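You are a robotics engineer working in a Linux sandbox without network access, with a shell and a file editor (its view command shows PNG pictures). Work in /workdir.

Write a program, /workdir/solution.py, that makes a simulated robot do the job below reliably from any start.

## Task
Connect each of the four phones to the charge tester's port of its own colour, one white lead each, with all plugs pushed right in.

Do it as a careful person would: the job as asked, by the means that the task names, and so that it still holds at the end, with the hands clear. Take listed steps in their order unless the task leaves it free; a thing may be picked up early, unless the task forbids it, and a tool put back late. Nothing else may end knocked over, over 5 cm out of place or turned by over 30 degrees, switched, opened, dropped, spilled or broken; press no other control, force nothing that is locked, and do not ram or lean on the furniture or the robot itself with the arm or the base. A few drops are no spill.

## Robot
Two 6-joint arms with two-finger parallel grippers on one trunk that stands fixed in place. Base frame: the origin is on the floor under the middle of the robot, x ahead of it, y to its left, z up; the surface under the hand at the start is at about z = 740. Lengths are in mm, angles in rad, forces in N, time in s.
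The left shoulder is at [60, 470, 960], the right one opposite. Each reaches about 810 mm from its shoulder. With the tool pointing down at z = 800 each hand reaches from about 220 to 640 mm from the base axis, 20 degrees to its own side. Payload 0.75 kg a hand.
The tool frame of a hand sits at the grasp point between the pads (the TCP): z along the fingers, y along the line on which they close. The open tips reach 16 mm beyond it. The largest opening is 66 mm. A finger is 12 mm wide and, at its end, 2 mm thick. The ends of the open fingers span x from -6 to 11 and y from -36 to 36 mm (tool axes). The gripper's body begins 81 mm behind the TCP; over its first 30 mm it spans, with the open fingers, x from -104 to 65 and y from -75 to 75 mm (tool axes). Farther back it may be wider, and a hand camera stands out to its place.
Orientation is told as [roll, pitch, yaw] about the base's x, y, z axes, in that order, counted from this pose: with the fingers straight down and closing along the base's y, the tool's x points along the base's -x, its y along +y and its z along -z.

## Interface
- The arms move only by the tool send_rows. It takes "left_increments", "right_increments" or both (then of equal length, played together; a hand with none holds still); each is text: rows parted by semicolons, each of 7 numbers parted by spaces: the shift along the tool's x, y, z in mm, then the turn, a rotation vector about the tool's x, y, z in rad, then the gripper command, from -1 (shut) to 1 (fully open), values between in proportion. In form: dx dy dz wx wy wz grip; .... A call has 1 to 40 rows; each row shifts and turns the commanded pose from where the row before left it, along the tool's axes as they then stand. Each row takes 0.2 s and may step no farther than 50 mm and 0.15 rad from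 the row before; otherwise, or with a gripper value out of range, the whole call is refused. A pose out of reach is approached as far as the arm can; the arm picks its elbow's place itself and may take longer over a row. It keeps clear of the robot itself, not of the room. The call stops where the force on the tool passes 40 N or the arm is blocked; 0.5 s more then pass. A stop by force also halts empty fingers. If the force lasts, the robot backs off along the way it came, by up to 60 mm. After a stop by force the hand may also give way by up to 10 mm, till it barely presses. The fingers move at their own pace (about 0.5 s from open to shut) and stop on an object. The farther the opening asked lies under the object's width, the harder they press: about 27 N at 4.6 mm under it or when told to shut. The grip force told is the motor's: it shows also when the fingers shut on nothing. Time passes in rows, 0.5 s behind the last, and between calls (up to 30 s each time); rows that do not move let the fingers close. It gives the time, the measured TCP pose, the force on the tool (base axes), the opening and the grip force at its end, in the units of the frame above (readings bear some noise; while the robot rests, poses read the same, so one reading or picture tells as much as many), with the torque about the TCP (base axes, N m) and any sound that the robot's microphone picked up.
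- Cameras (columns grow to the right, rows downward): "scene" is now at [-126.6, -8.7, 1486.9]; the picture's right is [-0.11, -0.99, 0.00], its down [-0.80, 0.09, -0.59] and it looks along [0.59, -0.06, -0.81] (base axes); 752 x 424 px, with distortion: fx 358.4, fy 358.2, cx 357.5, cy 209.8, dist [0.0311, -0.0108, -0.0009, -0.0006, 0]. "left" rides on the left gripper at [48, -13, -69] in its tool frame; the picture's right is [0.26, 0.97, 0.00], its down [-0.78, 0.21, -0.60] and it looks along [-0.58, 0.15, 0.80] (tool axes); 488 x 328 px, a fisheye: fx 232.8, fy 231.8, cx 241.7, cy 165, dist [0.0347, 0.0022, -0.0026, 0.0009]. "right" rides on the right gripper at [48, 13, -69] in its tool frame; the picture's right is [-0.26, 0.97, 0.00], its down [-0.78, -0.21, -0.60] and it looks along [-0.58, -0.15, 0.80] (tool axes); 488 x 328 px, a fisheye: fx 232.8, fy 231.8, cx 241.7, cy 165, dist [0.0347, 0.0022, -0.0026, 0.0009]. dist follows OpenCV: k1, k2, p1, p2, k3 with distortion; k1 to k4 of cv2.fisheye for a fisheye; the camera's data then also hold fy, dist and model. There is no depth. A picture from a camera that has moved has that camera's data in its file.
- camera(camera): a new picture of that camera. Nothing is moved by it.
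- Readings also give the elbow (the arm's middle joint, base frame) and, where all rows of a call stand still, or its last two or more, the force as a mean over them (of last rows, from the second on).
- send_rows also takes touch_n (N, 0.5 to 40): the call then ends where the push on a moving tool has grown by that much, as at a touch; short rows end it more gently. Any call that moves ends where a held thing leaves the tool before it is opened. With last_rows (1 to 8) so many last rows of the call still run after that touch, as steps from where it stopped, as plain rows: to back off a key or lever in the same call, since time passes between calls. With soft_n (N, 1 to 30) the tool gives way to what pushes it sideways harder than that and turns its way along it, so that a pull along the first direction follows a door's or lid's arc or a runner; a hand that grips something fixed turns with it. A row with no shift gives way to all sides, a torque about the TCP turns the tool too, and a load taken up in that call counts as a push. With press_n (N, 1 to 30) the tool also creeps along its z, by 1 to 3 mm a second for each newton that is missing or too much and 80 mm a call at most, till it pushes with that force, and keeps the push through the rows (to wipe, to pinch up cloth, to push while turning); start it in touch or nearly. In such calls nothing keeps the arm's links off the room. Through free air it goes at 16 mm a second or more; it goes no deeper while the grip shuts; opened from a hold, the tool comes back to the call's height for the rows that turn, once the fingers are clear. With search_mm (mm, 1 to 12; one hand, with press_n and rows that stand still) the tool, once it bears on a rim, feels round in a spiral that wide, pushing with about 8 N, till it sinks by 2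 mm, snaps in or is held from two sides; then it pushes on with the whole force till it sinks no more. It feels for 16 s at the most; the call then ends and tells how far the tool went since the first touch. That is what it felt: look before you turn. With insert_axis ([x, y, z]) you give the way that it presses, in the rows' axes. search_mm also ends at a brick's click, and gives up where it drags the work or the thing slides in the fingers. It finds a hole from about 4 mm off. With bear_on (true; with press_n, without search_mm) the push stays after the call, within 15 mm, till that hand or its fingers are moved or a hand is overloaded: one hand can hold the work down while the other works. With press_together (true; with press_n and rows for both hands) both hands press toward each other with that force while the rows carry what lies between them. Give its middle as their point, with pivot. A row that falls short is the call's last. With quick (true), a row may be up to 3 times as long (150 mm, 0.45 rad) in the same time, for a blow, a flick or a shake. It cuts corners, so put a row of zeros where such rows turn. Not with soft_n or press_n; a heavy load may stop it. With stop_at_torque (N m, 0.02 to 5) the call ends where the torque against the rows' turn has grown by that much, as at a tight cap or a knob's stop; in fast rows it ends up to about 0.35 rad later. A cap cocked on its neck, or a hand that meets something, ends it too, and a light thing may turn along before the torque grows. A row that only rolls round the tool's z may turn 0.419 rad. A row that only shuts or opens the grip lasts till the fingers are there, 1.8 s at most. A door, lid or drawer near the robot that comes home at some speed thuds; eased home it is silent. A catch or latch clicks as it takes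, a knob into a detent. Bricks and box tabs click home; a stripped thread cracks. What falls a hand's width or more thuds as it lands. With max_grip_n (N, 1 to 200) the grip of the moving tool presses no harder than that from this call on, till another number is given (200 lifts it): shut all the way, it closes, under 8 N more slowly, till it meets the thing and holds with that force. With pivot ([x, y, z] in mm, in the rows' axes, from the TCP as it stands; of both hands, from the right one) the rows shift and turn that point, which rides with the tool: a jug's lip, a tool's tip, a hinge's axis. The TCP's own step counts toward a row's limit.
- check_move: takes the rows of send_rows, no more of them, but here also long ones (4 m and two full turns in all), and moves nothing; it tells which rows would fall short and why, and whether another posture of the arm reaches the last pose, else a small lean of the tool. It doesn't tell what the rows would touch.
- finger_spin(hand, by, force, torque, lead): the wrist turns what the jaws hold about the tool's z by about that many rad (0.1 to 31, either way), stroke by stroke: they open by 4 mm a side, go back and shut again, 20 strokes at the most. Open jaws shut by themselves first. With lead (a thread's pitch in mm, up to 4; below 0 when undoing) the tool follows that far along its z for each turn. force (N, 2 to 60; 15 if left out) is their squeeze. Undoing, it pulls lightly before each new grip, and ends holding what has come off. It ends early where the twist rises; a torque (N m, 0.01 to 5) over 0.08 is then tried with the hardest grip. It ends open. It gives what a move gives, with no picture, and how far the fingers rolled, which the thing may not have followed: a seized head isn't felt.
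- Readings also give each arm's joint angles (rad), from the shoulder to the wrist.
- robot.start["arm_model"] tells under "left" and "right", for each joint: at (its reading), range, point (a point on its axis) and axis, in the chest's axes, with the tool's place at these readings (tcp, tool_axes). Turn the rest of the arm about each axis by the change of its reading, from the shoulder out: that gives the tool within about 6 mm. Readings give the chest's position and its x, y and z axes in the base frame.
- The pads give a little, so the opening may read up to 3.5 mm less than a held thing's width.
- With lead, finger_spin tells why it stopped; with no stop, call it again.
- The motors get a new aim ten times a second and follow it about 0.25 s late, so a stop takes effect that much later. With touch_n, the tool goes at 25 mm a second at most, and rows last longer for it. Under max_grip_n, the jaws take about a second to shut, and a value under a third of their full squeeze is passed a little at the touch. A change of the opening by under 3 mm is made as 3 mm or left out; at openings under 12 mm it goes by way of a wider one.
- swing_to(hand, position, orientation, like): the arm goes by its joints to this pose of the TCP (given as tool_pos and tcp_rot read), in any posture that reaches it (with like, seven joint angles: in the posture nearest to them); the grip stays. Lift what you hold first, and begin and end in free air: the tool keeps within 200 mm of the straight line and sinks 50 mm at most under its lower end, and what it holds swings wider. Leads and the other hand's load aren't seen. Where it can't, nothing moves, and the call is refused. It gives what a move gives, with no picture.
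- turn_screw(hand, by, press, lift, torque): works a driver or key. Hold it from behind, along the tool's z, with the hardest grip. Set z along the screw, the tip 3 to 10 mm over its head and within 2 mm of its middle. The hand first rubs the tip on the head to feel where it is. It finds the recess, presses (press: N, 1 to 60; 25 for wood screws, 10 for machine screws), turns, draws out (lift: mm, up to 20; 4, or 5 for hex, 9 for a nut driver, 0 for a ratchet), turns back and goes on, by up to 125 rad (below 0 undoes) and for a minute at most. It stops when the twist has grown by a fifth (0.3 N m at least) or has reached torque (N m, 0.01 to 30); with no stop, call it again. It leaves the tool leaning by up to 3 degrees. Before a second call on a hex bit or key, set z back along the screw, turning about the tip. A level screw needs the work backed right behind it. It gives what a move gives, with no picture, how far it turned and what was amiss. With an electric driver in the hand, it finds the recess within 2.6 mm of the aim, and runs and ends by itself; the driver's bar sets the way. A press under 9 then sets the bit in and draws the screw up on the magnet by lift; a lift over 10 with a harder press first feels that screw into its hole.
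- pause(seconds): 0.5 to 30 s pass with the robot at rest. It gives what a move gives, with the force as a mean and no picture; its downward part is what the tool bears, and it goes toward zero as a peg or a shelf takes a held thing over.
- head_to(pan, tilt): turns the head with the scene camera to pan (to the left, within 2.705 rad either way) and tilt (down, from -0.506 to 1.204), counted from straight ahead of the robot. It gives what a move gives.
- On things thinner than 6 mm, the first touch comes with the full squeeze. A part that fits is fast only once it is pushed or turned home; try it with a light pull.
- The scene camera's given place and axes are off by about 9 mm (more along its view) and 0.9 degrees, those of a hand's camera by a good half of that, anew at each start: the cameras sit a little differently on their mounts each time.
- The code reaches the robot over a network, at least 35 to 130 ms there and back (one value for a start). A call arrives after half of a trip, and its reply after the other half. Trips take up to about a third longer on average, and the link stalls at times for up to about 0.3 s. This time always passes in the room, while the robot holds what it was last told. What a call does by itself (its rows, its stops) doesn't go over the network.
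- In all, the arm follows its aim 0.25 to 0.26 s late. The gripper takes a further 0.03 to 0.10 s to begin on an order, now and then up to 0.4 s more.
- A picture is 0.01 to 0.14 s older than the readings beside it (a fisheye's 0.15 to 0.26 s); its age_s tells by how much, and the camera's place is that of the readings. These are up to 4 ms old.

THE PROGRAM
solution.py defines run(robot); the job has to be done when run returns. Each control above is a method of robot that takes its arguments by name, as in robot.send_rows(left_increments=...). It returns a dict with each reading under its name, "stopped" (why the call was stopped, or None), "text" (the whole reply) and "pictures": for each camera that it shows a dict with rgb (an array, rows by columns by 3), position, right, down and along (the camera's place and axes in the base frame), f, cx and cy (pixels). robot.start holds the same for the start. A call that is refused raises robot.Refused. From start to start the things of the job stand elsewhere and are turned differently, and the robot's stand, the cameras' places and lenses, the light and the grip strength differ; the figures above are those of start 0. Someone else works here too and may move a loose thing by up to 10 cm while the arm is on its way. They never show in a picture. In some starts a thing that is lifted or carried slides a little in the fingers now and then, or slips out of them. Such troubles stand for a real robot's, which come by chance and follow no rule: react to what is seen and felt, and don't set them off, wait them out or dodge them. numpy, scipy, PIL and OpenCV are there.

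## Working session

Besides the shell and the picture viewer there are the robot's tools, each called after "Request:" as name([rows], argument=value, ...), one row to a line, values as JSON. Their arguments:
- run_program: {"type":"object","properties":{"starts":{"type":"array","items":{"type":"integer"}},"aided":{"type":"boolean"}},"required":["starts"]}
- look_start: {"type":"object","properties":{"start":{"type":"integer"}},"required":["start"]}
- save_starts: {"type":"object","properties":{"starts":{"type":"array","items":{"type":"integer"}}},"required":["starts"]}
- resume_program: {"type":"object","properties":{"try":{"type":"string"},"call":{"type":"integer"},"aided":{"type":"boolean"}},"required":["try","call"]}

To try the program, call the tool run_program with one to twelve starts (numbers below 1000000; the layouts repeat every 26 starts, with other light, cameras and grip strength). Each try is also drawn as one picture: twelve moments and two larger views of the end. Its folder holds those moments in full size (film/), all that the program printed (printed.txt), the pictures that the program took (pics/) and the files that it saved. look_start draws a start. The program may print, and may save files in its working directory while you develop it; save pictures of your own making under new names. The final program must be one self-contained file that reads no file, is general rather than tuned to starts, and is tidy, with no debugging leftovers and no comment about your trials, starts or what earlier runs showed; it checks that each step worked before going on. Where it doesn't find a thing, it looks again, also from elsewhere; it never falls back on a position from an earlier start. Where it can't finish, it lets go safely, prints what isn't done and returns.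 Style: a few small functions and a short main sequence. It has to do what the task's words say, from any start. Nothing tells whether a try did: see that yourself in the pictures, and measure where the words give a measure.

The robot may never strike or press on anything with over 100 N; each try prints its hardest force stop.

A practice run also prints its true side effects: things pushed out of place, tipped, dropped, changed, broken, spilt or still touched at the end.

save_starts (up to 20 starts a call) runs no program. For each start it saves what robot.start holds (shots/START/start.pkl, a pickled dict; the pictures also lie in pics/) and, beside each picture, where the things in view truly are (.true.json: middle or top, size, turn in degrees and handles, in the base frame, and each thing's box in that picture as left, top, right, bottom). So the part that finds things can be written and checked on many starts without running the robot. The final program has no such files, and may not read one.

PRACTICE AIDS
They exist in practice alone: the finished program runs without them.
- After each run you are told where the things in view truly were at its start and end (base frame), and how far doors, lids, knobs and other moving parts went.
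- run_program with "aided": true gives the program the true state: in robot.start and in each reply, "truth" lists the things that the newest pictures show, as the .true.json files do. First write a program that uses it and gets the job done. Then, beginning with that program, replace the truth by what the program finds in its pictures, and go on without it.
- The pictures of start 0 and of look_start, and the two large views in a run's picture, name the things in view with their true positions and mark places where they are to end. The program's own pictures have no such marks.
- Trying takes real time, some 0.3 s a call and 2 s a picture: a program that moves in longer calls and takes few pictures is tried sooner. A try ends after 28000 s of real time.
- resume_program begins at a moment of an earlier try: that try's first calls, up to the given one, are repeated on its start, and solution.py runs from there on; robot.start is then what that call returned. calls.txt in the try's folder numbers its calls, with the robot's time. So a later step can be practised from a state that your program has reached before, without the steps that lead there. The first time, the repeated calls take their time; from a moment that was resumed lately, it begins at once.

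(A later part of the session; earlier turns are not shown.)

```bash
cd /workdir && cat core.py percep.py
```

```text
import re
from itertools import combinations, permutations

import cv2
import numpy as np
from numpy.linalg import inv, norm
from scipy.optimize import linear_sum_assignment
from scipy.spatial.transform import Rotation

X, Y, Z = np.eye(3)
DOWN = np.diag([-1.0, 1.0, -1.0])
TABLE = 740
TILTS = np.arange(0.17, 0.62, 0.04)
STIFFNESS = np.array([165, 420, 400, 75, 165, 60]) * 1e3


# ---------------------------------------------------------------- geometry

def frame(place=(0, 0, 0), axes=np.eye(3)):
    pose = np.eye(4)
    pose[:3, :3], pose[:3, 3] = axes, place
    return pose


def twist(v):
    return frame(v[:3], cv2.Rodrigues(np.array(v[3:6], float))[0])


def untwist(pose):
    return np.r_[pose[:3, 3], Rotation.from_matrix(pose[:3, :3]).as_rotvec()]


def level(place, yaw=0.0):
    return twist([*place, 0, 0, yaw])


def heading(pose):
    return np.arctan2(pose[1, 0], pose[0, 0])


def carry(pose, points):
    return np.asarray(points) @ pose[:3, :3].T + pose[:3, 3]


def gap(pose, goal):
    """Shift and turn, in the outer axes, that lead from pose to goal."""
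    return np.r_[goal[:3, 3] - pose[:3, 3], Rotation.from_matrix(goal[:3, :3] @ pose[:3, :3].T).as_rotvec()]


def leaning(place, yaw, tilt):
    """Hand pose with the middle of the fingertips at place, leaning back by tilt."""
    return level(place, yaw) @ twist([0, 0, 0, 0, -tilt, 0]) @ frame(axes=DOWN) @ frame(-PAD)


# ---------------------------------------------------------------- pictures

class View:
    """One picture with its lens; pose is the camera's place in the frame of the work."""

    def __init__(self, shot):
        self.shot = shot
        self.rgb = shot['rgb'].astype(np.float32)
        self.fisheye = shot['model'] == 'fisheye'
        axes = np.column_stack([shot['right'], shot['down'], shot['along']])
        self.pose = frame(shot['position'], Rotation.from_matrix(axes).as_matrix())

    def project(self, p):
        s, k = self.shot, self.shot['dist']
        if self.fisheye:
            r = np.hypot(p[..., 0], p[..., 1]) + 1e-9
            t = np.arctan2(r, p[..., 2])
            scale = t * np.polyval([*k[::-1], 1], t * t) / r
            x, y = p[..., 0] * scale, p[..., 1] * scale
        else:
            a, b = p[..., 0] / p[..., 2], p[..., 1] / p[..., 2]
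            r = a * a + b * b
            scale = np.polyval([k[4], k[1], k[0], 1], r)
            x = a * scale + 2 * k[2] * a * b + k[3] * (r + 2 * a * a)
            y = b * scale + 2 * k[3] * a * b + k[2] * (r + 2 * b * b)
        return np.stack([x * s['f'] + s['cx'], y * s['fy'] + s['cy']], -1)

    def inside(self, uv):
        h, w = self.rgb.shape[:2]
        return (uv > 3).all(-1) & (uv[..., 0] < w - 4) & (uv[..., 1] < h - 4)


def sample(image, uv):
    flat = uv.reshape(-1, 2).astype(np.float32)
    rows = np.resize(flat, (len(flat) // 1000 + 1, 1000, 2))
    out = cv2.remap(image, rows, None, cv2.INTER_LINEAR, borderMode=cv2.BORDER_REPLICATE)
    return out.reshape(-1, *image.shape[2:])[:len(flat)].reshape(uv.shape[:-1] + image.shape[2:])


# ---------------------------------------------------------------- outlines of the things
# An outline is an array of edge points. Each row holds the place, the edge's direction, the way
# inward, the side from which it shows, the change of colour inward and how exact that must be.

SHADE = dict(red=(200, 50, 45), green=(40, 150, 70), blue=(35, 80, 190), yellow=(210, 185, 50),
             front=(170, 180, 178), top=(235, 238, 235), dark=(40, 42, 46), mat=(75, 155, 160),
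             display=(105, 120, 105), light=(110, 170, 170), white=(175, 130, 135), steel=(135, 125, 130))
PAD = np.array([4.3, 0.0, 16.0])


def edge(a, b, count, inner, outer, inward, facing, strict=0.7):
    a, b = np.array(a, float), np.array(b, float)
    change = np.subtract(SHADE[inner], SHADE[outer])
    rest = np.r_[(b - a) / norm(b - a), inward, facing, change / norm(change), strict]
    return np.c_[a + np.outer((np.arange(count) + 0.5) / count, b - a), np.tile(rest, (count, 1))]


def panel(mid, u, v, size, corner, counts, inner, outer):
    hu, hv, facing = size[0] / 2, size[1] / 2, np.cross(v, u)
    edges = []
    for s in (-1, 1):
        a, b = mid + s * hv * v, mid + s * hu * u
        edges += [edge(a - (hu - corner) * u, a + (hu - corner) * u, counts[0], inner, outer, -s * v, facing),
                  edge(b - (hv - corner) * v, b + (hv - corner) * v, counts[1], inner, outer, -s * u, facing)]
    return edges


TESTER_PORTS = dict(red=69, yellow=23, green=-23, blue=-69)
CRADLE_SLOTS = (245, 153, -153, -245)


def bench_outline(phones):
    """Tester, phones and cradles; the origin is on the table under the middle of the tester's front."""
    edges = [edge([109, -90, 62.1], [109, 90, 62.1], 20, 'top', 'mat', -X, Z)]
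    for colour, y in TESTER_PORTS.items():
        edges += panel(np.array([0, y, 32.1]), Y, Z, (37.3, 27.2), 4, (10, 5), colour, 'front')
        edges += panel(np.array([0, y, 32]), Y, Z, (13, 5.3), 1, (6, 3), 'dark', colour)
        edges += panel(np.array([15.3, y, 62.1]), Y, X, (36.9, 21.5), 3, (8, 5), colour, 'top')
        edges += panel(np.array([52.7, y, 62.1]), Y, X, (36.6, 30), 3, (8, 5), 'display', 'top')
    for colour, y in phones.items():
        edges += panel(np.array([68, y, 36]), Y, X, (60.6, 128.6), 8, (14, 16), 'dark', colour)
        edges += panel(np.array([0, y, 29]), Y, Z, (9.3, 4.2), 1, (5, 2), 'dark', colour)
        edges += [edge([0, y - 13, 22], [0, y + 13, 22], 6, colour, 'dark', Z, -X)]
        edges += [edge([12, y + s * 34, 36], [124, y + s * 34, 36], 16, colour, 'dark', -s * Y, -s * Y) for s in (-1, 1)]
    edges += [edge([-5.4, y - 85, 0], [-5.4, y + 85, 0], 30, 'dark', 'mat', Z, -X) for y in (-199, 199)]
    return np.vstack(edges)


def finger_outline(width):
    edges = []
    for s in (-1, 1):
        rear, front = np.array([9.1, s * width / 2, 16]), np.array([-0.6, s * width / 2, 16])
        up_front, up_rear = np.array([-0.349, s * 0.096, -1]), np.array([0.208, s * 0.419, -1])
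        outer = rear + s * 2.24 * Y
        edges += [edge(front + 2 * up_front, front + 48 * up_front, 24, 'dark', 'light', X + s * Y, -Z),
                  edge(rear - 1.5 * X, front + 1.5 * X, 6, 'dark', 'light', s * Y - Z, -Z),
                  edge(outer + 2 * up_rear, outer + 30 * up_rear, 16, 'dark', 'light', -X, -Z)]
    return np.vstack(edges)


def finger_mask(view, mount, width):
    """Pixels that the fingers may cover."""
    mask = np.zeros(view.rgb.shape[:2], np.uint8)
    corners = np.array([[9.1, 0, 16], [-0.6, 0, 16], [9.1, 2.2, 16], [-0.6, 2.2, 16], [-25, 6.7, -54], [-25, 40, -54],
                        [20, 5, -36], [21, 30, -36], [20, 6.7, -62], [22, 42, -52], [10, 46, -75], [-30, 6.7, -80]])
    pairs = np.linspace(corners[:, None], corners[None], 6).reshape(-1, 3)
    for s in (-1, 1):
        uv = view.project(carry(inv(mount), (pairs + Y * width / 2) * [1, s, 1]))
        cv2.fillConvexPoly(mask, cv2.convexHull(uv.round().astype(np.int32)), 1)
    return cv2.dilate(mask, np.ones((3, 3), np.uint8))


PLUGS = dict(large=dict(body=(24, 16, 9), shell=(9, 12.2, 4.6)), small=dict(body=(24, 12, 8), shell=(7, 8.3, 3.4)))


def rounded_box(mid, size, radius, counts, eye, shade):
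    """The edges along which a box with rounded corners stands out when seen from eye."""
    half, axes, edges = np.array(size) / 2 - radius, np.eye(3), []
    for a, count in enumerate(counts):
        i, j = (a + 1) % 3, (a + 2) % 3
        for si, sj in ((1, 1), (1, -1), (-1, 1), (-1, -1)):
            core = mid + si * half[i] * axes[i] + sj * half[j] * axes[j]
            sight = (eye - core) * (1 - axes[a])
            rise, sight = radius / norm(sight), sight / norm(sight)
            for s in (-1, 1):
                n = sight * rise + s * np.cross(axes[a], sight) * np.sqrt(max(1 - rise ** 2, 0))
                if min(n[i] * si, n[j] * sj) >= 0:
                    spot, span = core + radius * n, half[a] * axes[a]
                    edges.append(edge(spot - span, spot + span, count, shade, 'mat', -n, sight, 0))
    return np.vstack(edges)


def plug_outline(kind, eye):
    """Outline of a plug as seen from eye; the origin is where the shell leaves the body."""
    size, (length, width, height) = PLUGS[kind]['body'], PLUGS[kind]['shell']
    body = rounded_box(-12 * X, size, 1.8, (10, 12, 3), eye, 'white')
    shell = rounded_box(X * (length / 2 - 1), (length, width, height), 0.5, (5, 8, 1), eye, 'steel')
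    side = np.cross(X, eye) / norm(eye[1:])
    sleeve = [edge(-32.5 * X + s * 2.55 * side, -26 * X + s * 3.1 * side, 4, 'white', 'mat', -s * side, eye, 0) for s in (-1, 1)]
    return np.vstack([body[(body[:, 0] > -22) | (abs(body[:, :3] @ side) > 3.7)], shell[shell[:, 0] > 0.5 * length], *sleeve])


# ---------------------------------------------------------------- fitting outlines to pictures

def lay(view, pose, outline, mask=None):
    """Pixels and inward normals of the edge points that show, for a thing at pose in the camera's frame."""
    points, axes = carry(pose, outline[:, :3]), pose[:3, :3].T
    uv = view.project(points)
    along = view.project(points + 0.1 * outline[:, 3:6] @ axes) - uv
    inward = view.project(points + 0.1 * outline[:, 6:9] @ axes) - uv
    normal = along[:, ::-1] * [-1, 1] / (norm(along, axis=1, keepdims=True) + 1e-12)
    normal *= np.sign((normal * inward).sum(1, keepdims=True))
    shows = (outline[:, 9:12] @ axes * points).sum(1) < -0.12 * norm(points, axis=1)
    shows &= view.inside(uv) & (points[:, 2] > 15)
    if mask is not None:
        shows &= sample(mask, uv) == 0
    return outline[shows], uv[shows], normal[shows]


def contrast(change, outline):
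    along = (change * outline[..., 12:15]).sum(-1)
    return along * (along > outline[..., 15] * norm(change, axis=-1))


def seek_edges(view, outline, uv, normal, reach):
    """Offset along each normal to the edge of the expected colours, and whether there is one."""
    steps = np.arange(-reach - 1, reach + 1.01, 0.5)
    profile = sample(view.rgb, uv[:, None] + steps[:, None] * normal[:, None])
    slope, steps = (profile[:, 4:] - profile[:, :-4]) / 2, steps[2:-2]
    strength, plain = contrast(slope, outline[:, None]), (slope * outline[:, None, 12:15]).sum(-1)
    best = np.argmax(strength * np.exp(-0.5 * (steps / reach) ** 2), 1).clip(1, len(steps) - 2)
    left, mid, right = (plain[np.arange(len(best)), best + k] for k in (-1, 0, 1))
    offset = steps[best] + 0.5 * np.clip(0.5 * (left - right) / np.minimum(left - 2 * mid + right, -1e-6), -1, 1)
    return offset, (strength[np.arange(len(best)), best] > 5) & (abs(offset) < reach - 0.6)


def best_guess(view, guesses, outline, mask=None, blur=1.5, costs=0):
    """The one among many nearby poses under which the outline meets the most contrast, less its cost."""
    outline, _, normal = lay(view, guesses[len(guesses) // 2], outline, mask)
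    uv = view.project(np.einsum('gij,nj->gni', guesses[:, :3, :3], outline[:, :3]) + guesses[:, None, :3, 3])
    image = cv2.GaussianBlur(view.rgb, (0, 0), blur)
    change = sample(image, uv + blur * normal) - sample(image, uv - blur * normal)
    return guesses[(np.minimum(contrast(change, outline), 40).sum(1) - costs).argmax()]


def grid(*spans):
    """All twists within +-span in each part; a span is (extent, step)."""
    axes = [np.arange(-round(extent / step), round(extent / step) + 1) * step for extent, step in spans]
    v = np.stack(np.meshgrid(*axes, indexing='ij'), -1).reshape(-1, 6)
    poses = np.tile(np.eye(4), (len(v), 1, 1))
    poses[:, :3, 3], poses[:, :3, :3] = v[:, :3], Rotation.from_rotvec(v[:, 3:]).as_matrix()
    return poses


def fit(view, outline, prior, spread, first=None, mask=None, reaches=(4, 3, 2, 2)):
    """Pose of a thing in the camera's frame, near prior with the covariance spread (in the thing's axes).

    Gives the pose, its covariance, the share of the edge points in view that fit, and their number.
    """
    pose, weight = prior if first is None else first, inv(spread)
    for reach in reaches:
        edges, uv, normal = lay(view, pose, outline, mask)
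        if len(edges) < 8:
            return prior, spread, 0.0, 0
        offset, found = seek_edges(view, edges, uv, normal, reach)
        target = (uv * normal).sum(1) + offset
        for _ in range(4):
            def across(p):
                return (view.project(carry(p, edges[:, :3])) * normal).sum(1)
            now = across(pose)
            slope = np.stack([across(pose @ nudge) - now for nudge in NUDGES], 1) / 1e-5
            miss = target - now
            trust = found / (1 + (4 * miss / reach) ** 2) ** 2 / (reach / 3) ** 2
            hessian = slope.T @ (slope * trust[:, None]) + weight
            pose = pose @ twist(np.linalg.solve(hessian, slope.T @ (trust * miss) - weight @ untwist(inv(prior) @ pose)))
    good = found & (abs(miss) < 0.7)
    return pose, inv(hessian), good.mean(), good.sum()


def find_again(view, outline, prior, spread, mask, search):
    """Like fit, for a camera that may be turned away from its prior by up to search."""
    turns, fits = grid(STILL, STILL, STILL, (search, 0.01), (search, 0.01), (search, 0.035)), []
    for shift in (0 * X, X - Z, Z - X, Y, -Y, X + Z, -X - Z):
        first = best_guess(view, turns @ prior @ frame(90 * search * shift), outline[::4], mask, 2.0)
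        fits.append(fit(view, outline, prior, spread, first, mask, (8, 6, 4, 3, 2, 2)))
        if fits[-1][2] > 0.8:
            break
    return max(fits, key=lambda result: result[2])


NUDGES = [twist(1e-5 * v) for v in np.eye(6)]
STILL = (0, 1)


def likeness(rgb, colour):
    """How strongly pixels show the hue of a colour, whatever their brightness."""
    hue = np.subtract(SHADE[colour], np.mean(SHADE[colour]))
    tint = (rgb - rgb.mean(-1, keepdims=True)) / (rgb.mean(-1, keepdims=True) + 20)
    along = tint @ hue / norm(hue)
    return np.minimum(along, 0.6) - 1.5 * np.sqrt(np.maximum((tint ** 2).sum(-1) - along ** 2, 0))


def find_bench(view):
    """Pose of the tester in the base frame and the slot of each phone, from the scene camera; None if unseen."""
    poses = grid((200, 5), (320, 5), STILL, STILL, STILL, (0.48, 0.08))
    poses[:, :3, 3] += [520, 0, TABLE]
    score = 0
    for colour, y in TESTER_PORTS.items():
        spots = np.array([[15, y - 10, 62, 1], [15, y + 10, 62, 1], [0, y - 12, 32, 1], [0, y + 12, 32, 1]])
        uv = view.project(carry(inv(view.pose), (poses @ spots.T)[:, :3].transpose(0, 2, 1)))
        score = score + likeness(sample(view.rgb, uv), colour).mean(1)
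    seen = inv(view.pose) @ poses[score.argmax()]
    spread = np.diag([10, 10, 4, 0.01, 0.01, 0.1]) ** 2
    seen, _, share, _ = fit(view, bench_outline({}), seen, spread)
    rims = np.array([[(x, y + side, 36) for x in range(15, 125, 5) for side in (-32, 32)] for y in CRADLE_SLOTS])
    rgb = sample(view.rgb, view.project(carry(seen, rims)))
    votes = np.array([np.percentile(likeness(rgb, colour), 70, axis=1) for colour in TESTER_PORTS])
< truncated lines 311-397 >
...oints_for(hand))[0] for hand in way]
        return 'short' not in self.robot.check_move(**self.rows(poses))['text']

    def send(self, goals, hold=0, step=25.0, turn=0.1):
        """Leads the commanded pose through the goals on straight lines; tells whether it got to the end."""
        poses = [self.command]
        for goal in goals:
            start, way = poses[-1], gap(poses[-1], goal)
            count = int(max(norm(way[:3]) / step, norm(way[3:]) / turn)) + 1
            poses += [frame(start[:3, 3] + t * way[:3], twist(t * way)[:3, :3] @ start[:3, :3])
                      for t in np.arange(1, count + 1) / count]
        poses += [poses[-1]] * hold
        for first in range(0, len(poses) - 1, 40):
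            part = poses[first:first + 41]
            self.read(self.robot.send_rows(**self.rows(part)))
            short = re.search(r'out of reach.*?row (\d+)', self.reply['text'])
            self.command = self.reading if self.reply['stopped'] else part[int(short[1]) if short else -1]
            if self.reply['stopped'] or short:
                debug('SHORT', [l for l in self.reply['text'].split('\n') if 'reach' in l or 'stopped' in l])
                return False
        return True

    def move(self, *hands, **options):
        return self.send([self.forward(self.joints_for(hand))[0] for hand in hands], **options)

    def steer(self, hand, point=PAD, step=4.0, hold=0):
        """Corrects the command by what is missing to the pose; gives what a point of the hand then still misses.

        The shoulder sticks far more than the other joints, so it only ever moves on and down, never back.
        """
        need = self.joints_for(hand) - self.q
        aim = self.solve(self.command)
        if need[1] < 0:
            jacobian = self.forward(self.q)[1] * np.repeat([1, 20], 3)[:, None]
            need = np.insert(np.linalg.lstsq(np.delete(jacobian, 1, 1), jacobian @ need, rcond=None)[0], 1, 0)
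        self.send([self.forward(aim + need)[0]], step=step, hold=hold)
        miss = gap(self.hand() @ frame(point), hand @ frame(point))
        debug('steer', miss[:3], np.degrees(miss[3:]), ((self.solve(self.command) - self.q) * 1e3).round(), (need * 1e3).round(), self.force)
        return miss[:3]

    def settle(self, hand, within, tries):
        """Steers until the fingertips are that near to the pose, unless they bear on something."""
        for _ in range(tries):
            if norm(carry(self.hand(), PAD) - carry(hand, PAD)) > within and self.force[2] < 14:
                self.steer(hand)

    def open(self, width):
        self.grip = width / 33 - 1
        self.send([], hold=3)

    @property
    def parked(self):
        return norm(self.command - self.rest) < 1

    def park(self):
        if not self.parked:
            raised = frame(Z * max(self.rest[2, 3] - self.command[2, 3], 0)) @ self.command
            self.send([raised], step=45)
            self.grip = 1.0
            self.send([self.rest], step=45, turn=0.14)
            if norm(self.reading - self.rest) > 35:
                debug('SWING', self.side, gap(self.reading, self.rest))
                like = self.robot.start[self.side + '_joint angles']
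                self.read(self.robot.swing_to(hand=self.side, position=list(self.rest[:3, 3]), orientation=[0, 0, 0], like=like))
                self.command = self.rest

    def picture(self):
        self.seen = self.robot.camera(camera=self.side)
        return View(self.seen['pictures'][self.side])

    def calibrate(self, views):
        """Finds the camera's true seat on the hand from the dark fingers in pictures with different backgrounds."""
        view = View(dict(views[0].shot, rgb=np.max([view.rgb for view in views], 0)))
        fingers, nominal = finger_outline(self.width), inv(self.mount)
        first = best_guess(view, grid((9, 0.75), (9, 0.75), (21, 1.5), STILL, STILL, STILL) @ nominal, fingers)
        pose, _, share, _ = fit(view, fingers, nominal, np.diag([6, 6, 6, 0.005, 0.005, 0.005]) ** 2, first)
        debug('calibrate', round(share, 2))
        if share > 0.75:
            self.mount = inv(pose)
        return share > 0.75

    def look(self, search=0.0, hidden=None):
        """Takes a picture and updates the filter from the bench's outline in it."""
        view = self.picture()
        moved = min(norm(self.q - self.seen_at), 0.5)
        self.spread[10:, 10:] += np.diag(np.repeat([0.15 + moved, 0.0005 + 0.004 * moved], 3) ** 2)
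        self.seen_at = self.q
        before = self.hand()
        slope = np.stack([untwist(self.hand(self.state + 1e-6 * v) @ inv(before)) for v in np.eye(16)], 1) / -1e-6
        spread = slope @ self.spread @ slope.T
        prior, mask = inv(before @ self.mount), finger_mask(view, self.mount, self.width)
        if search:
            pose, after, share, count = find_again(view, self.bench, prior, spread, mask, search)
        else:
            pose, after, share, count = fit(view, self.bench, prior, spread, prior, mask, (3, 2, 2))
        debug(self.side, 'look', round(share, 2), count, gap(before @ frame(PAD), inv(self.mount @ pose) @ frame(PAD)) * [1, 1, 1, 57, 57, 57])
        view.good = share > (0.65 if search else 0.45) and count > 25
        if view.good:
            gain = self.spread @ slope.T @ inv(spread)
            self.spread -= gain @ (spread - after) @ gain.T
            self.state = self.state + gain @ untwist(inv(prior) @ pose)
            self.state[10:] = untwist(twist(self.state[10:]) @ inv(self.hand()) @ inv(self.mount @ pose))
        view.pose, view.mask = self.hand() @ self.mount, mask
        return view
# ---------------------------------------------------------------- finding plugs and leads

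PLAN = np.stack(np.meshgrid(np.arange(-300.0, 1), np.arange(-400.0, 401), [4.0], indexing='ij'), -1)[:, :, 0]
HALF_LEAD = 162


def remoteness(view, points):
    """Distance of points from the camera; infinite for those that the picture doesn't show."""
    local = carry(inv(view.pose), points)
    uv, far = view.project(local), norm(local, axis=-1)
    return np.where(view.inside(uv) & (sample(view.mask, uv) == 0) & (local[..., 2] > 0.55 * far), far, np.inf)


def whiteness(view, size=31):
    """From 0 on the mat to 1 on white things that are narrower than size pixels."""
    rgb = cv2.GaussianBlur(view.rgb, (0, 0), 0.5)
    ground = cv2.blur(cv2.morphologyEx(rgb, cv2.MORPH_OPEN, np.ones((size, size))), (5, 5))
    white = np.clip(1.35 * ground.max(-1), 150, 255)
    return np.clip((rgb.min(-1) - ground.min(-1)) / np.maximum(white - ground.min(-1), 60), 0, 1)


def white_at(views, points, unseen=0.0):
    """Whiteness of points, each in the picture that shows it from nearest."""
    far = np.array([remoteness(view, points) for view in views])
    white = np.array([sample(view.white, view.project(carry(inv(view.pose), points))) for view in views])
    return np.where(np.isfinite(far.min(0)), np.take_along_axis(white, far.argmin(0)[None], 0)[0], unseen)


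def patch(xs, ys):
    return np.stack(np.meshgrid(xs, ys), -1).reshape(-1, 2)


STENCIL = [(patch(range(-22, -1, 3), (-4, 0, 4)), 1.0), (patch(range(-44, -25, 3), [0]), 0.6),
           (patch(range(-22, 8, 4), (-11, 11)), -0.7), (patch((-36, -32, -28), (-7, 7)), -0.4),
           (patch((11, 14, 17), (-4, 0, 4)), -0.4), (patch((3, 5), (-2, 2)), 0.1)]


def plug_guesses(views):
    """Level poses at which the table, seen from above, shows something of a plug's shape."""
    plan = white_at(views, PLAN)
    depth = cv2.GaussianBlur(cv2.distanceTransform((plan > 0.4).astype(np.uint8), cv2.DIST_L2, 5), (0, 0), 1.5)
    depth *= (cv2.dilate(depth, np.ones((31, 31))) < 12) & (PLAN[..., 0] < -6) & (abs(PLAN[..., 1]) < 368)
    near = grid((6, 1.5), (6, 1.5), STILL, STILL, STILL, (3.1, 0.1)) @ frame(12 * X)
    guesses = []
    while depth.max() > 3.0:
        spot = PLAN.reshape(-1, 3)[depth.argmax()]
        depth[norm(PLAN - spot, axis=-1) < 11] = 0
        poses, score = frame(spot - PLAN[0, 0] * [1, 1, 0]) @ near, 0
        for points, weight in STENCIL:
            xy = points @ poses[:, :2, :2].transpose(0, 2, 1) + poses[:, None, :2, 3]
            score = score + weight * sample(plan, xy[..., ::-1]).mean(1)
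        if score.max() > 1.0:
            guesses.append((score.max(), frame(spot) @ near[score.argmax()]))
    return sorted(guesses, key=lambda guess: -guess[0])


class Plug:
    """A plug's kind, its pose on the bench with the covariance, and the colour of the port that it sits in."""

    def __init__(self, kind, pose, error, colour=None):
        self.kind, self.pose, self.spread, self.colour = kind, pose, np.diag(error) ** 2, colour
        self.width, self.shell, self.doubt = PLUGS[kind]['body'][1], PLUGS[kind]['shell'][0], 0.0

    @property
    def middle(self):
        return carry(self.pose, -12 * X)

    @property
    def body(self):
        return carry(self.pose, np.outer((-4, -13, -22), X))

    def search(self, view):
        """Shifts a plug that lies on the table to where its outline meets the most contrast."""
        moves, prior = grid((6, 0.75), (3, 0.75), STILL, STILL, STILL, (0.15, 0.05)), inv(view.pose) @ self.pose
        outline, costs = plug_outline(self.kind, inv(prior)[:3, 3]), 10 * norm(moves[:, :3, 3], axis=1)
        self.pose = view.pose @ best_guess(view, prior @ frame(-13 * X) @ moves @ frame(13 * X), outline, costs=costs)

    def refit(self, view, drift=(0, 0, 0, 0, 0, 0)):
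        """Fits the outline to a picture, given that it may have drifted so far; gives the share that fits."""
        spread = self.spread + np.diag(drift) ** 2
        prior = seen = inv(view.pose) @ self.pose
        for reaches in ((6, 4), (3, 2, 2)):
            outline = plug_outline(self.kind, inv(seen)[:3, 3])
            seen, self.spread, share, _ = fit(view, outline, prior, spread, seen, reaches=reaches)
        if norm(seen[:3, 3]) < 190: debug('refit', self.kind, round(share, 2), untwist(inv(prior) @ seen) * [1, 1, 1, 57, 57, 57], untwist(view.pose @ seen) * [1, 1, 1, 57, 57, 57])  # debug
        self.pose = view.pose @ seen
        return share


def nearest_views(views, pose):
    return sorted(views, key=lambda view: remoteness(view, carry(pose, [10 * X, -30 * X])).max())


def seated_plugs(views, ports):
    """A plug for each port in front of which something white stands out."""
    plugs = []
    for (colour, kind), port in ports.items():
        view = nearest_views(views, port)[0]
        tops = np.array([np.c_[patch((-9, -7, -5), (y - 2, y, y + 2)), [4] * 9] for y in (0, -13, 13)])
        middle, *sides = np.median(sample(view.rgb, view.project(carry(inv(view.pose) @ port, tops))).min(-1), 1)
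        PORTLOG.append((colour, kind, middle, middle - min(sides)))  # debug
        if middle > min(sides) + 75:
            plugs.append(Plug(kind, port, [1, 1, 1, 0.02, 0.05, 0.05], colour))
    return plugs


def loose_plugs(views):
    """All that may be a plug on the table, once as a large and once as a small one."""
    plugs = []
    for score, pose in plug_guesses(views):
        if all(norm(carry(pose, -12 * X) - other.middle) > 10 for other in plugs):
            for kind in PLUGS:
                plugs.append(plug := Plug(kind, pose, [3, 2, 1, 0.05, 0.05, 0.1]))
                plug.doubt = 10 * (2.4 - score - plug.refit(nearest_views(views, pose)[0]))
    return plugs


def follow_cable(views, plug, count=26, beam=400):
    """The likeliest courses of the half of a lead that leaves a plug: their points, last headings and costs."""
    turns = np.array([0, -0.05, 0.05, -0.12, 0.12, -0.2, 0.2, -0.32, 0.32])
    paths, ways, costs = carry(plug.pose, [[-24 * X, -38 * X]]), np.array([heading(plug.pose) + np.pi]), np.zeros(1)
    for height in 2 + (paths[0, -1, 2] - 2) * (1 - np.linspace(0, 1.3, count).clip(0, 1) ** 1.3):
        parents, turn = np.repeat(np.arange(len(ways)), len(turns)), np.tile(turns, len(ways))
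        ways = ways[parents] + turn
        points = paths[parents, -1] + HALF_LEAD / count * np.c_[np.cos(ways), np.sin(ways), 0 * ways]
        points[:, 2] = height
        costs = costs[parents] + 5 * turn ** 2 + 1 - np.minimum(white_at(views, points, 0.3) / 0.6, 1)
        order = costs.argsort()
        cells = np.c_[points[order, :2] / 2, ways[order] / 0.12].round() @ [1e6, 1e3, 1]
        keep = order[np.sort(np.unique(cells, return_index=True)[1])[:beam]]
        paths, ways, costs = np.hstack([paths[parents[keep]], points[keep, None]]), ways[keep], costs[keep]
    return paths, ways, costs


class Lead:
    """Two plugs, the best course of a cable from the large to the small one, and the doubt that it is there."""

    def __init__(self, large, small):
        self.plugs, self.colour = (large, small), large.colour or small.colour
        self.loose = [plug for plug in self.plugs if not plug.colour]
        (a, way_a, cost_a), (b, way_b, cost_b) = large.courses, small.courses
        apart = (b[None, :, -1] - a[:, None, -1])[..., :2] @ [1, 1j] * np.exp(-1j * way_a[:, None])
        costs = cost_a[:, None] + cost_b + (apart.real / 8) ** 2 + (apart.imag / 3) ** 2
        costs += 12 * (1 + np.cos(way_a[:, None] - way_b))
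        i, j = np.unravel_index(costs.argmin(), costs.shape)
        self.course = np.vstack([large.body[:2], a[i], b[j, ::-1], small.body[1::-1]])
        self.doubt = min(costs.min(), 28) + large.doubt + small.doubt
        self.trace = costs.min()  # debug

    def course_from(self, plug):
        return self.course if plug is self.plugs[0] else self.course[::-1]

    def partner(self, plug):
        return self.plugs[plug is self.plugs[0]]


def find_leads(views, seated):
    """The leads, up to four, that together best explain the pictures."""
    plugs = [plug for plug in loose_plugs(views) if all(norm((plug.middle - other.middle)[:2]) > 15 for other in seated)]
    plugs = sorted(plugs, key=lambda plug: plug.doubt)[:24] + seated
    for plug in plugs:
        plug.courses = follow_cable(views, plug)
    done = [Lead(a, b) for a, b in combinations(seated, 2) if a.colour == b.colour]
    plugs = [plug for plug in plugs if all(plug not in lead.plugs for lead in done)]
    pairs = [(a, b) for a in plugs for b in plugs if (a.kind, b.kind) == tuple(PLUGS) and not (a.colour and b.colour)]
    leads = sorted((Lead(*pair) for pair in pairs), key=lambda lead: lead.doubt)[:24]

    def doubt(choice):
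        middles = np.array([plug.middle for lead in choice for plug in lead.plugs]).reshape(-1, 3)
        twice = (norm(middles - middles[:, None], axis=-1) < 10).sum() > len(middles)
        return np.inf if twice else sum(lead.doubt - 25 - 8 * bool(lead.colour) for lead in choice)
    MARGIN[:] = [(doubt(c), c) for c in sorted((choice for count in range(5 - len(done)) for choice in combinations(leads, count)), key=doubt)[:60]]  # debug
    return done + list(min((choice for count in range(5 - len(done)) for choice in combinations(leads, count)), key=doubt))
```

```bash
cd /workdir && sed -n 305,400p core.py
```

```text
    seen = inv(view.pose) @ poses[score.argmax()]
    spread = np.diag([10, 10, 4, 0.01, 0.01, 0.1]) ** 2
    seen, _, share, _ = fit(view, bench_outline({}), seen, spread)
    rims = np.array([[(x, y + side, 36) for x in range(15, 125, 5) for side in (-32, 32)] for y in CRADLE_SLOTS])
    rgb = sample(view.rgb, view.project(carry(seen, rims)))
    votes = np.array([np.percentile(likeness(rgb, colour), 70, axis=1) for colour in TESTER_PORTS])
    slots = linear_sum_assignment(-votes)[1]
    phones = {colour: CRADLE_SLOTS[slot] for colour, slot in zip(TESTER_PORTS, slots)}
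    seen, _, share, count = fit(view, bench_outline(phones), seen, spread, reaches=(2, 2))
    debug('bench', round(score.max(), 2), round(share, 2), count, votes[range(4), slots], phones, untwist(view.pose @ seen))
    return (view.pose @ seen, phones) if share > 0.45 and votes[range(4), slots].min() > 0 else None


# ---------------------------------------------------------------- the arms

class Arm:
    """One arm with its camera. A Kalman filter learns from each picture how the readings differ from the truth.

    Its state is the bench's place and yaw (4), the joints' offsets (6) and what remains at the hand (6).
    """

    def __init__(self, robot, side):
        self.robot, self.side, self.sign = robot, side, 1 if side == 'left' else -1
        model, real = robot.start['arm_model'][side], [0, 1, 3, 4, 5, 6]
        chest = np.array(robot.start['chest position'])
        self.zero, self.limits = np.array(model['at'])[real], np.array(model['range'])[real]
        self.points, axes = np.array(model['point'])[real] + chest, np.array(model['axis'])[real]
        self.axes = axes / norm(axes, axis=1, keepdims=True)
        self.home = frame(model['tcp'] + chest, Rotation.from_matrix(np.transpose(model['tool_axes'])).as_matrix())
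        self.grip, self.rest = 1.0, leaning([340, self.sign * 330, TABLE + 190], 0, 0)
        self.read(robot.start)
        self.command = self.reading
        self.mount = inv(self.reading) @ View(robot.start['pictures'][side]).pose

    def reset(self, bench, outline):
        """Starts the filter anew from the bench's rough pose."""
        self.state, self.bench, self.seen_at = np.r_[bench[:3, 3], heading(bench), np.zeros(12)], outline, self.q
        self.spread = np.diag(np.r_[15, 15, 5, 0.03, 0.015, 0.015, 0.015, 0.06, 0.03, 0.1, 2, 2, 2, [0.01] * 3] ** 2)

    def read(self, reply):
        self.reply = reply
        turn = Rotation.from_euler('xyz', reply[self.side + '_tcp_rot']).as_matrix()
        self.reading = frame(reply[self.side + '_tool_pos'], turn @ DOWN)
        self.q = np.delete(reply[self.side + '_joint angles'], 2)
        self.q = self.solve(self.reading)
        self.width, self.force = reply[self.side + '_width'], np.array(reply[self.side + '_force'])

    def forward(self, q):
        """Tool pose at the joint angles q, and its Jacobian."""
        pose, axes, points = np.eye(4), [], []
        for axis, point, angle in zip(self.axes, self.points, q - self.zero):
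            axes.append(pose[:3, :3] @ axis)
            points.append(carry(pose, point))
            turn = cv2.Rodrigues(axis * angle)[0]
            pose = pose @ frame(point - turn @ point, turn)
        pose = pose @ self.home
        return pose, np.vstack([np.cross(axes, pose[:3, 3] - points).T, np.transpose(axes)])

    def solve(self, goal):
        q = self.q
        for _ in range(40):
            pose, jacobian = self.forward(q)
            step = np.linalg.lstsq(jacobian, gap(pose, goal), rcond=None)[0]
            q = np.clip(q + step * min(1, 0.25 / (abs(step).max() + 1e-12)), *self.limits.T)
            if abs(step).max() < 1e-6:
                break
        return q

    def hand(self, state=None):
        """True pose of the hand in the bench's frame."""
        s = self.state if state is None else state
        return inv(level(s[:3], s[3])) @ self.forward(self.q + s[4:10])[0] @ twist(s[10:])

    def joints_for(self, hand):
        s = self.state
        return self.solve(level(s[:3], s[3]) @ hand @ inv(twist(s[10:]))) - s[4:10]

    def ease(self, hand):
        """How far the arm is from limits and singular postures at a pose; 0 if it can't reach it."""
        q = self.joints_for(hand) + self.state[4:10]
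        pose, jacobian = self.forward(q)
        if norm(gap(inv(level(self.state[:3], self.state[3])) @ pose @ twist(self.state[10:]), hand)) > 0.01:
            return 0.0
        return min(np.linalg.svd(jacobian / np.repeat([300, 1], 3)[:, None])[1][-1], abs(self.limits.T - q).min())

    def rows(self, poses):
        rows = [[*untwist(inv(a) @ b), self.grip] for a, b in zip(poses, poses[1:])]
        return {self.side + '_increments': '; '.join(' '.join(f'{v:.6f}' for v in row) for row in rows)}

    def can_reach(self, hands):
        """Whether the arm gets to each pose from above, with some room left to the robot's body."""
        way = [frame(shift) @ hand for hand in hands for shift in (100 * Z, [-8, 0, -8], 100 * Z)]
        poses = [self.command] + [self.forward(self.joints_for(hand))[0] for hand in way]
        return 'short' not in self.robot.check_move(**self.rows(poses))['text']

    def send(self, goals, hold=0, step=25.0, turn=0.1):
```

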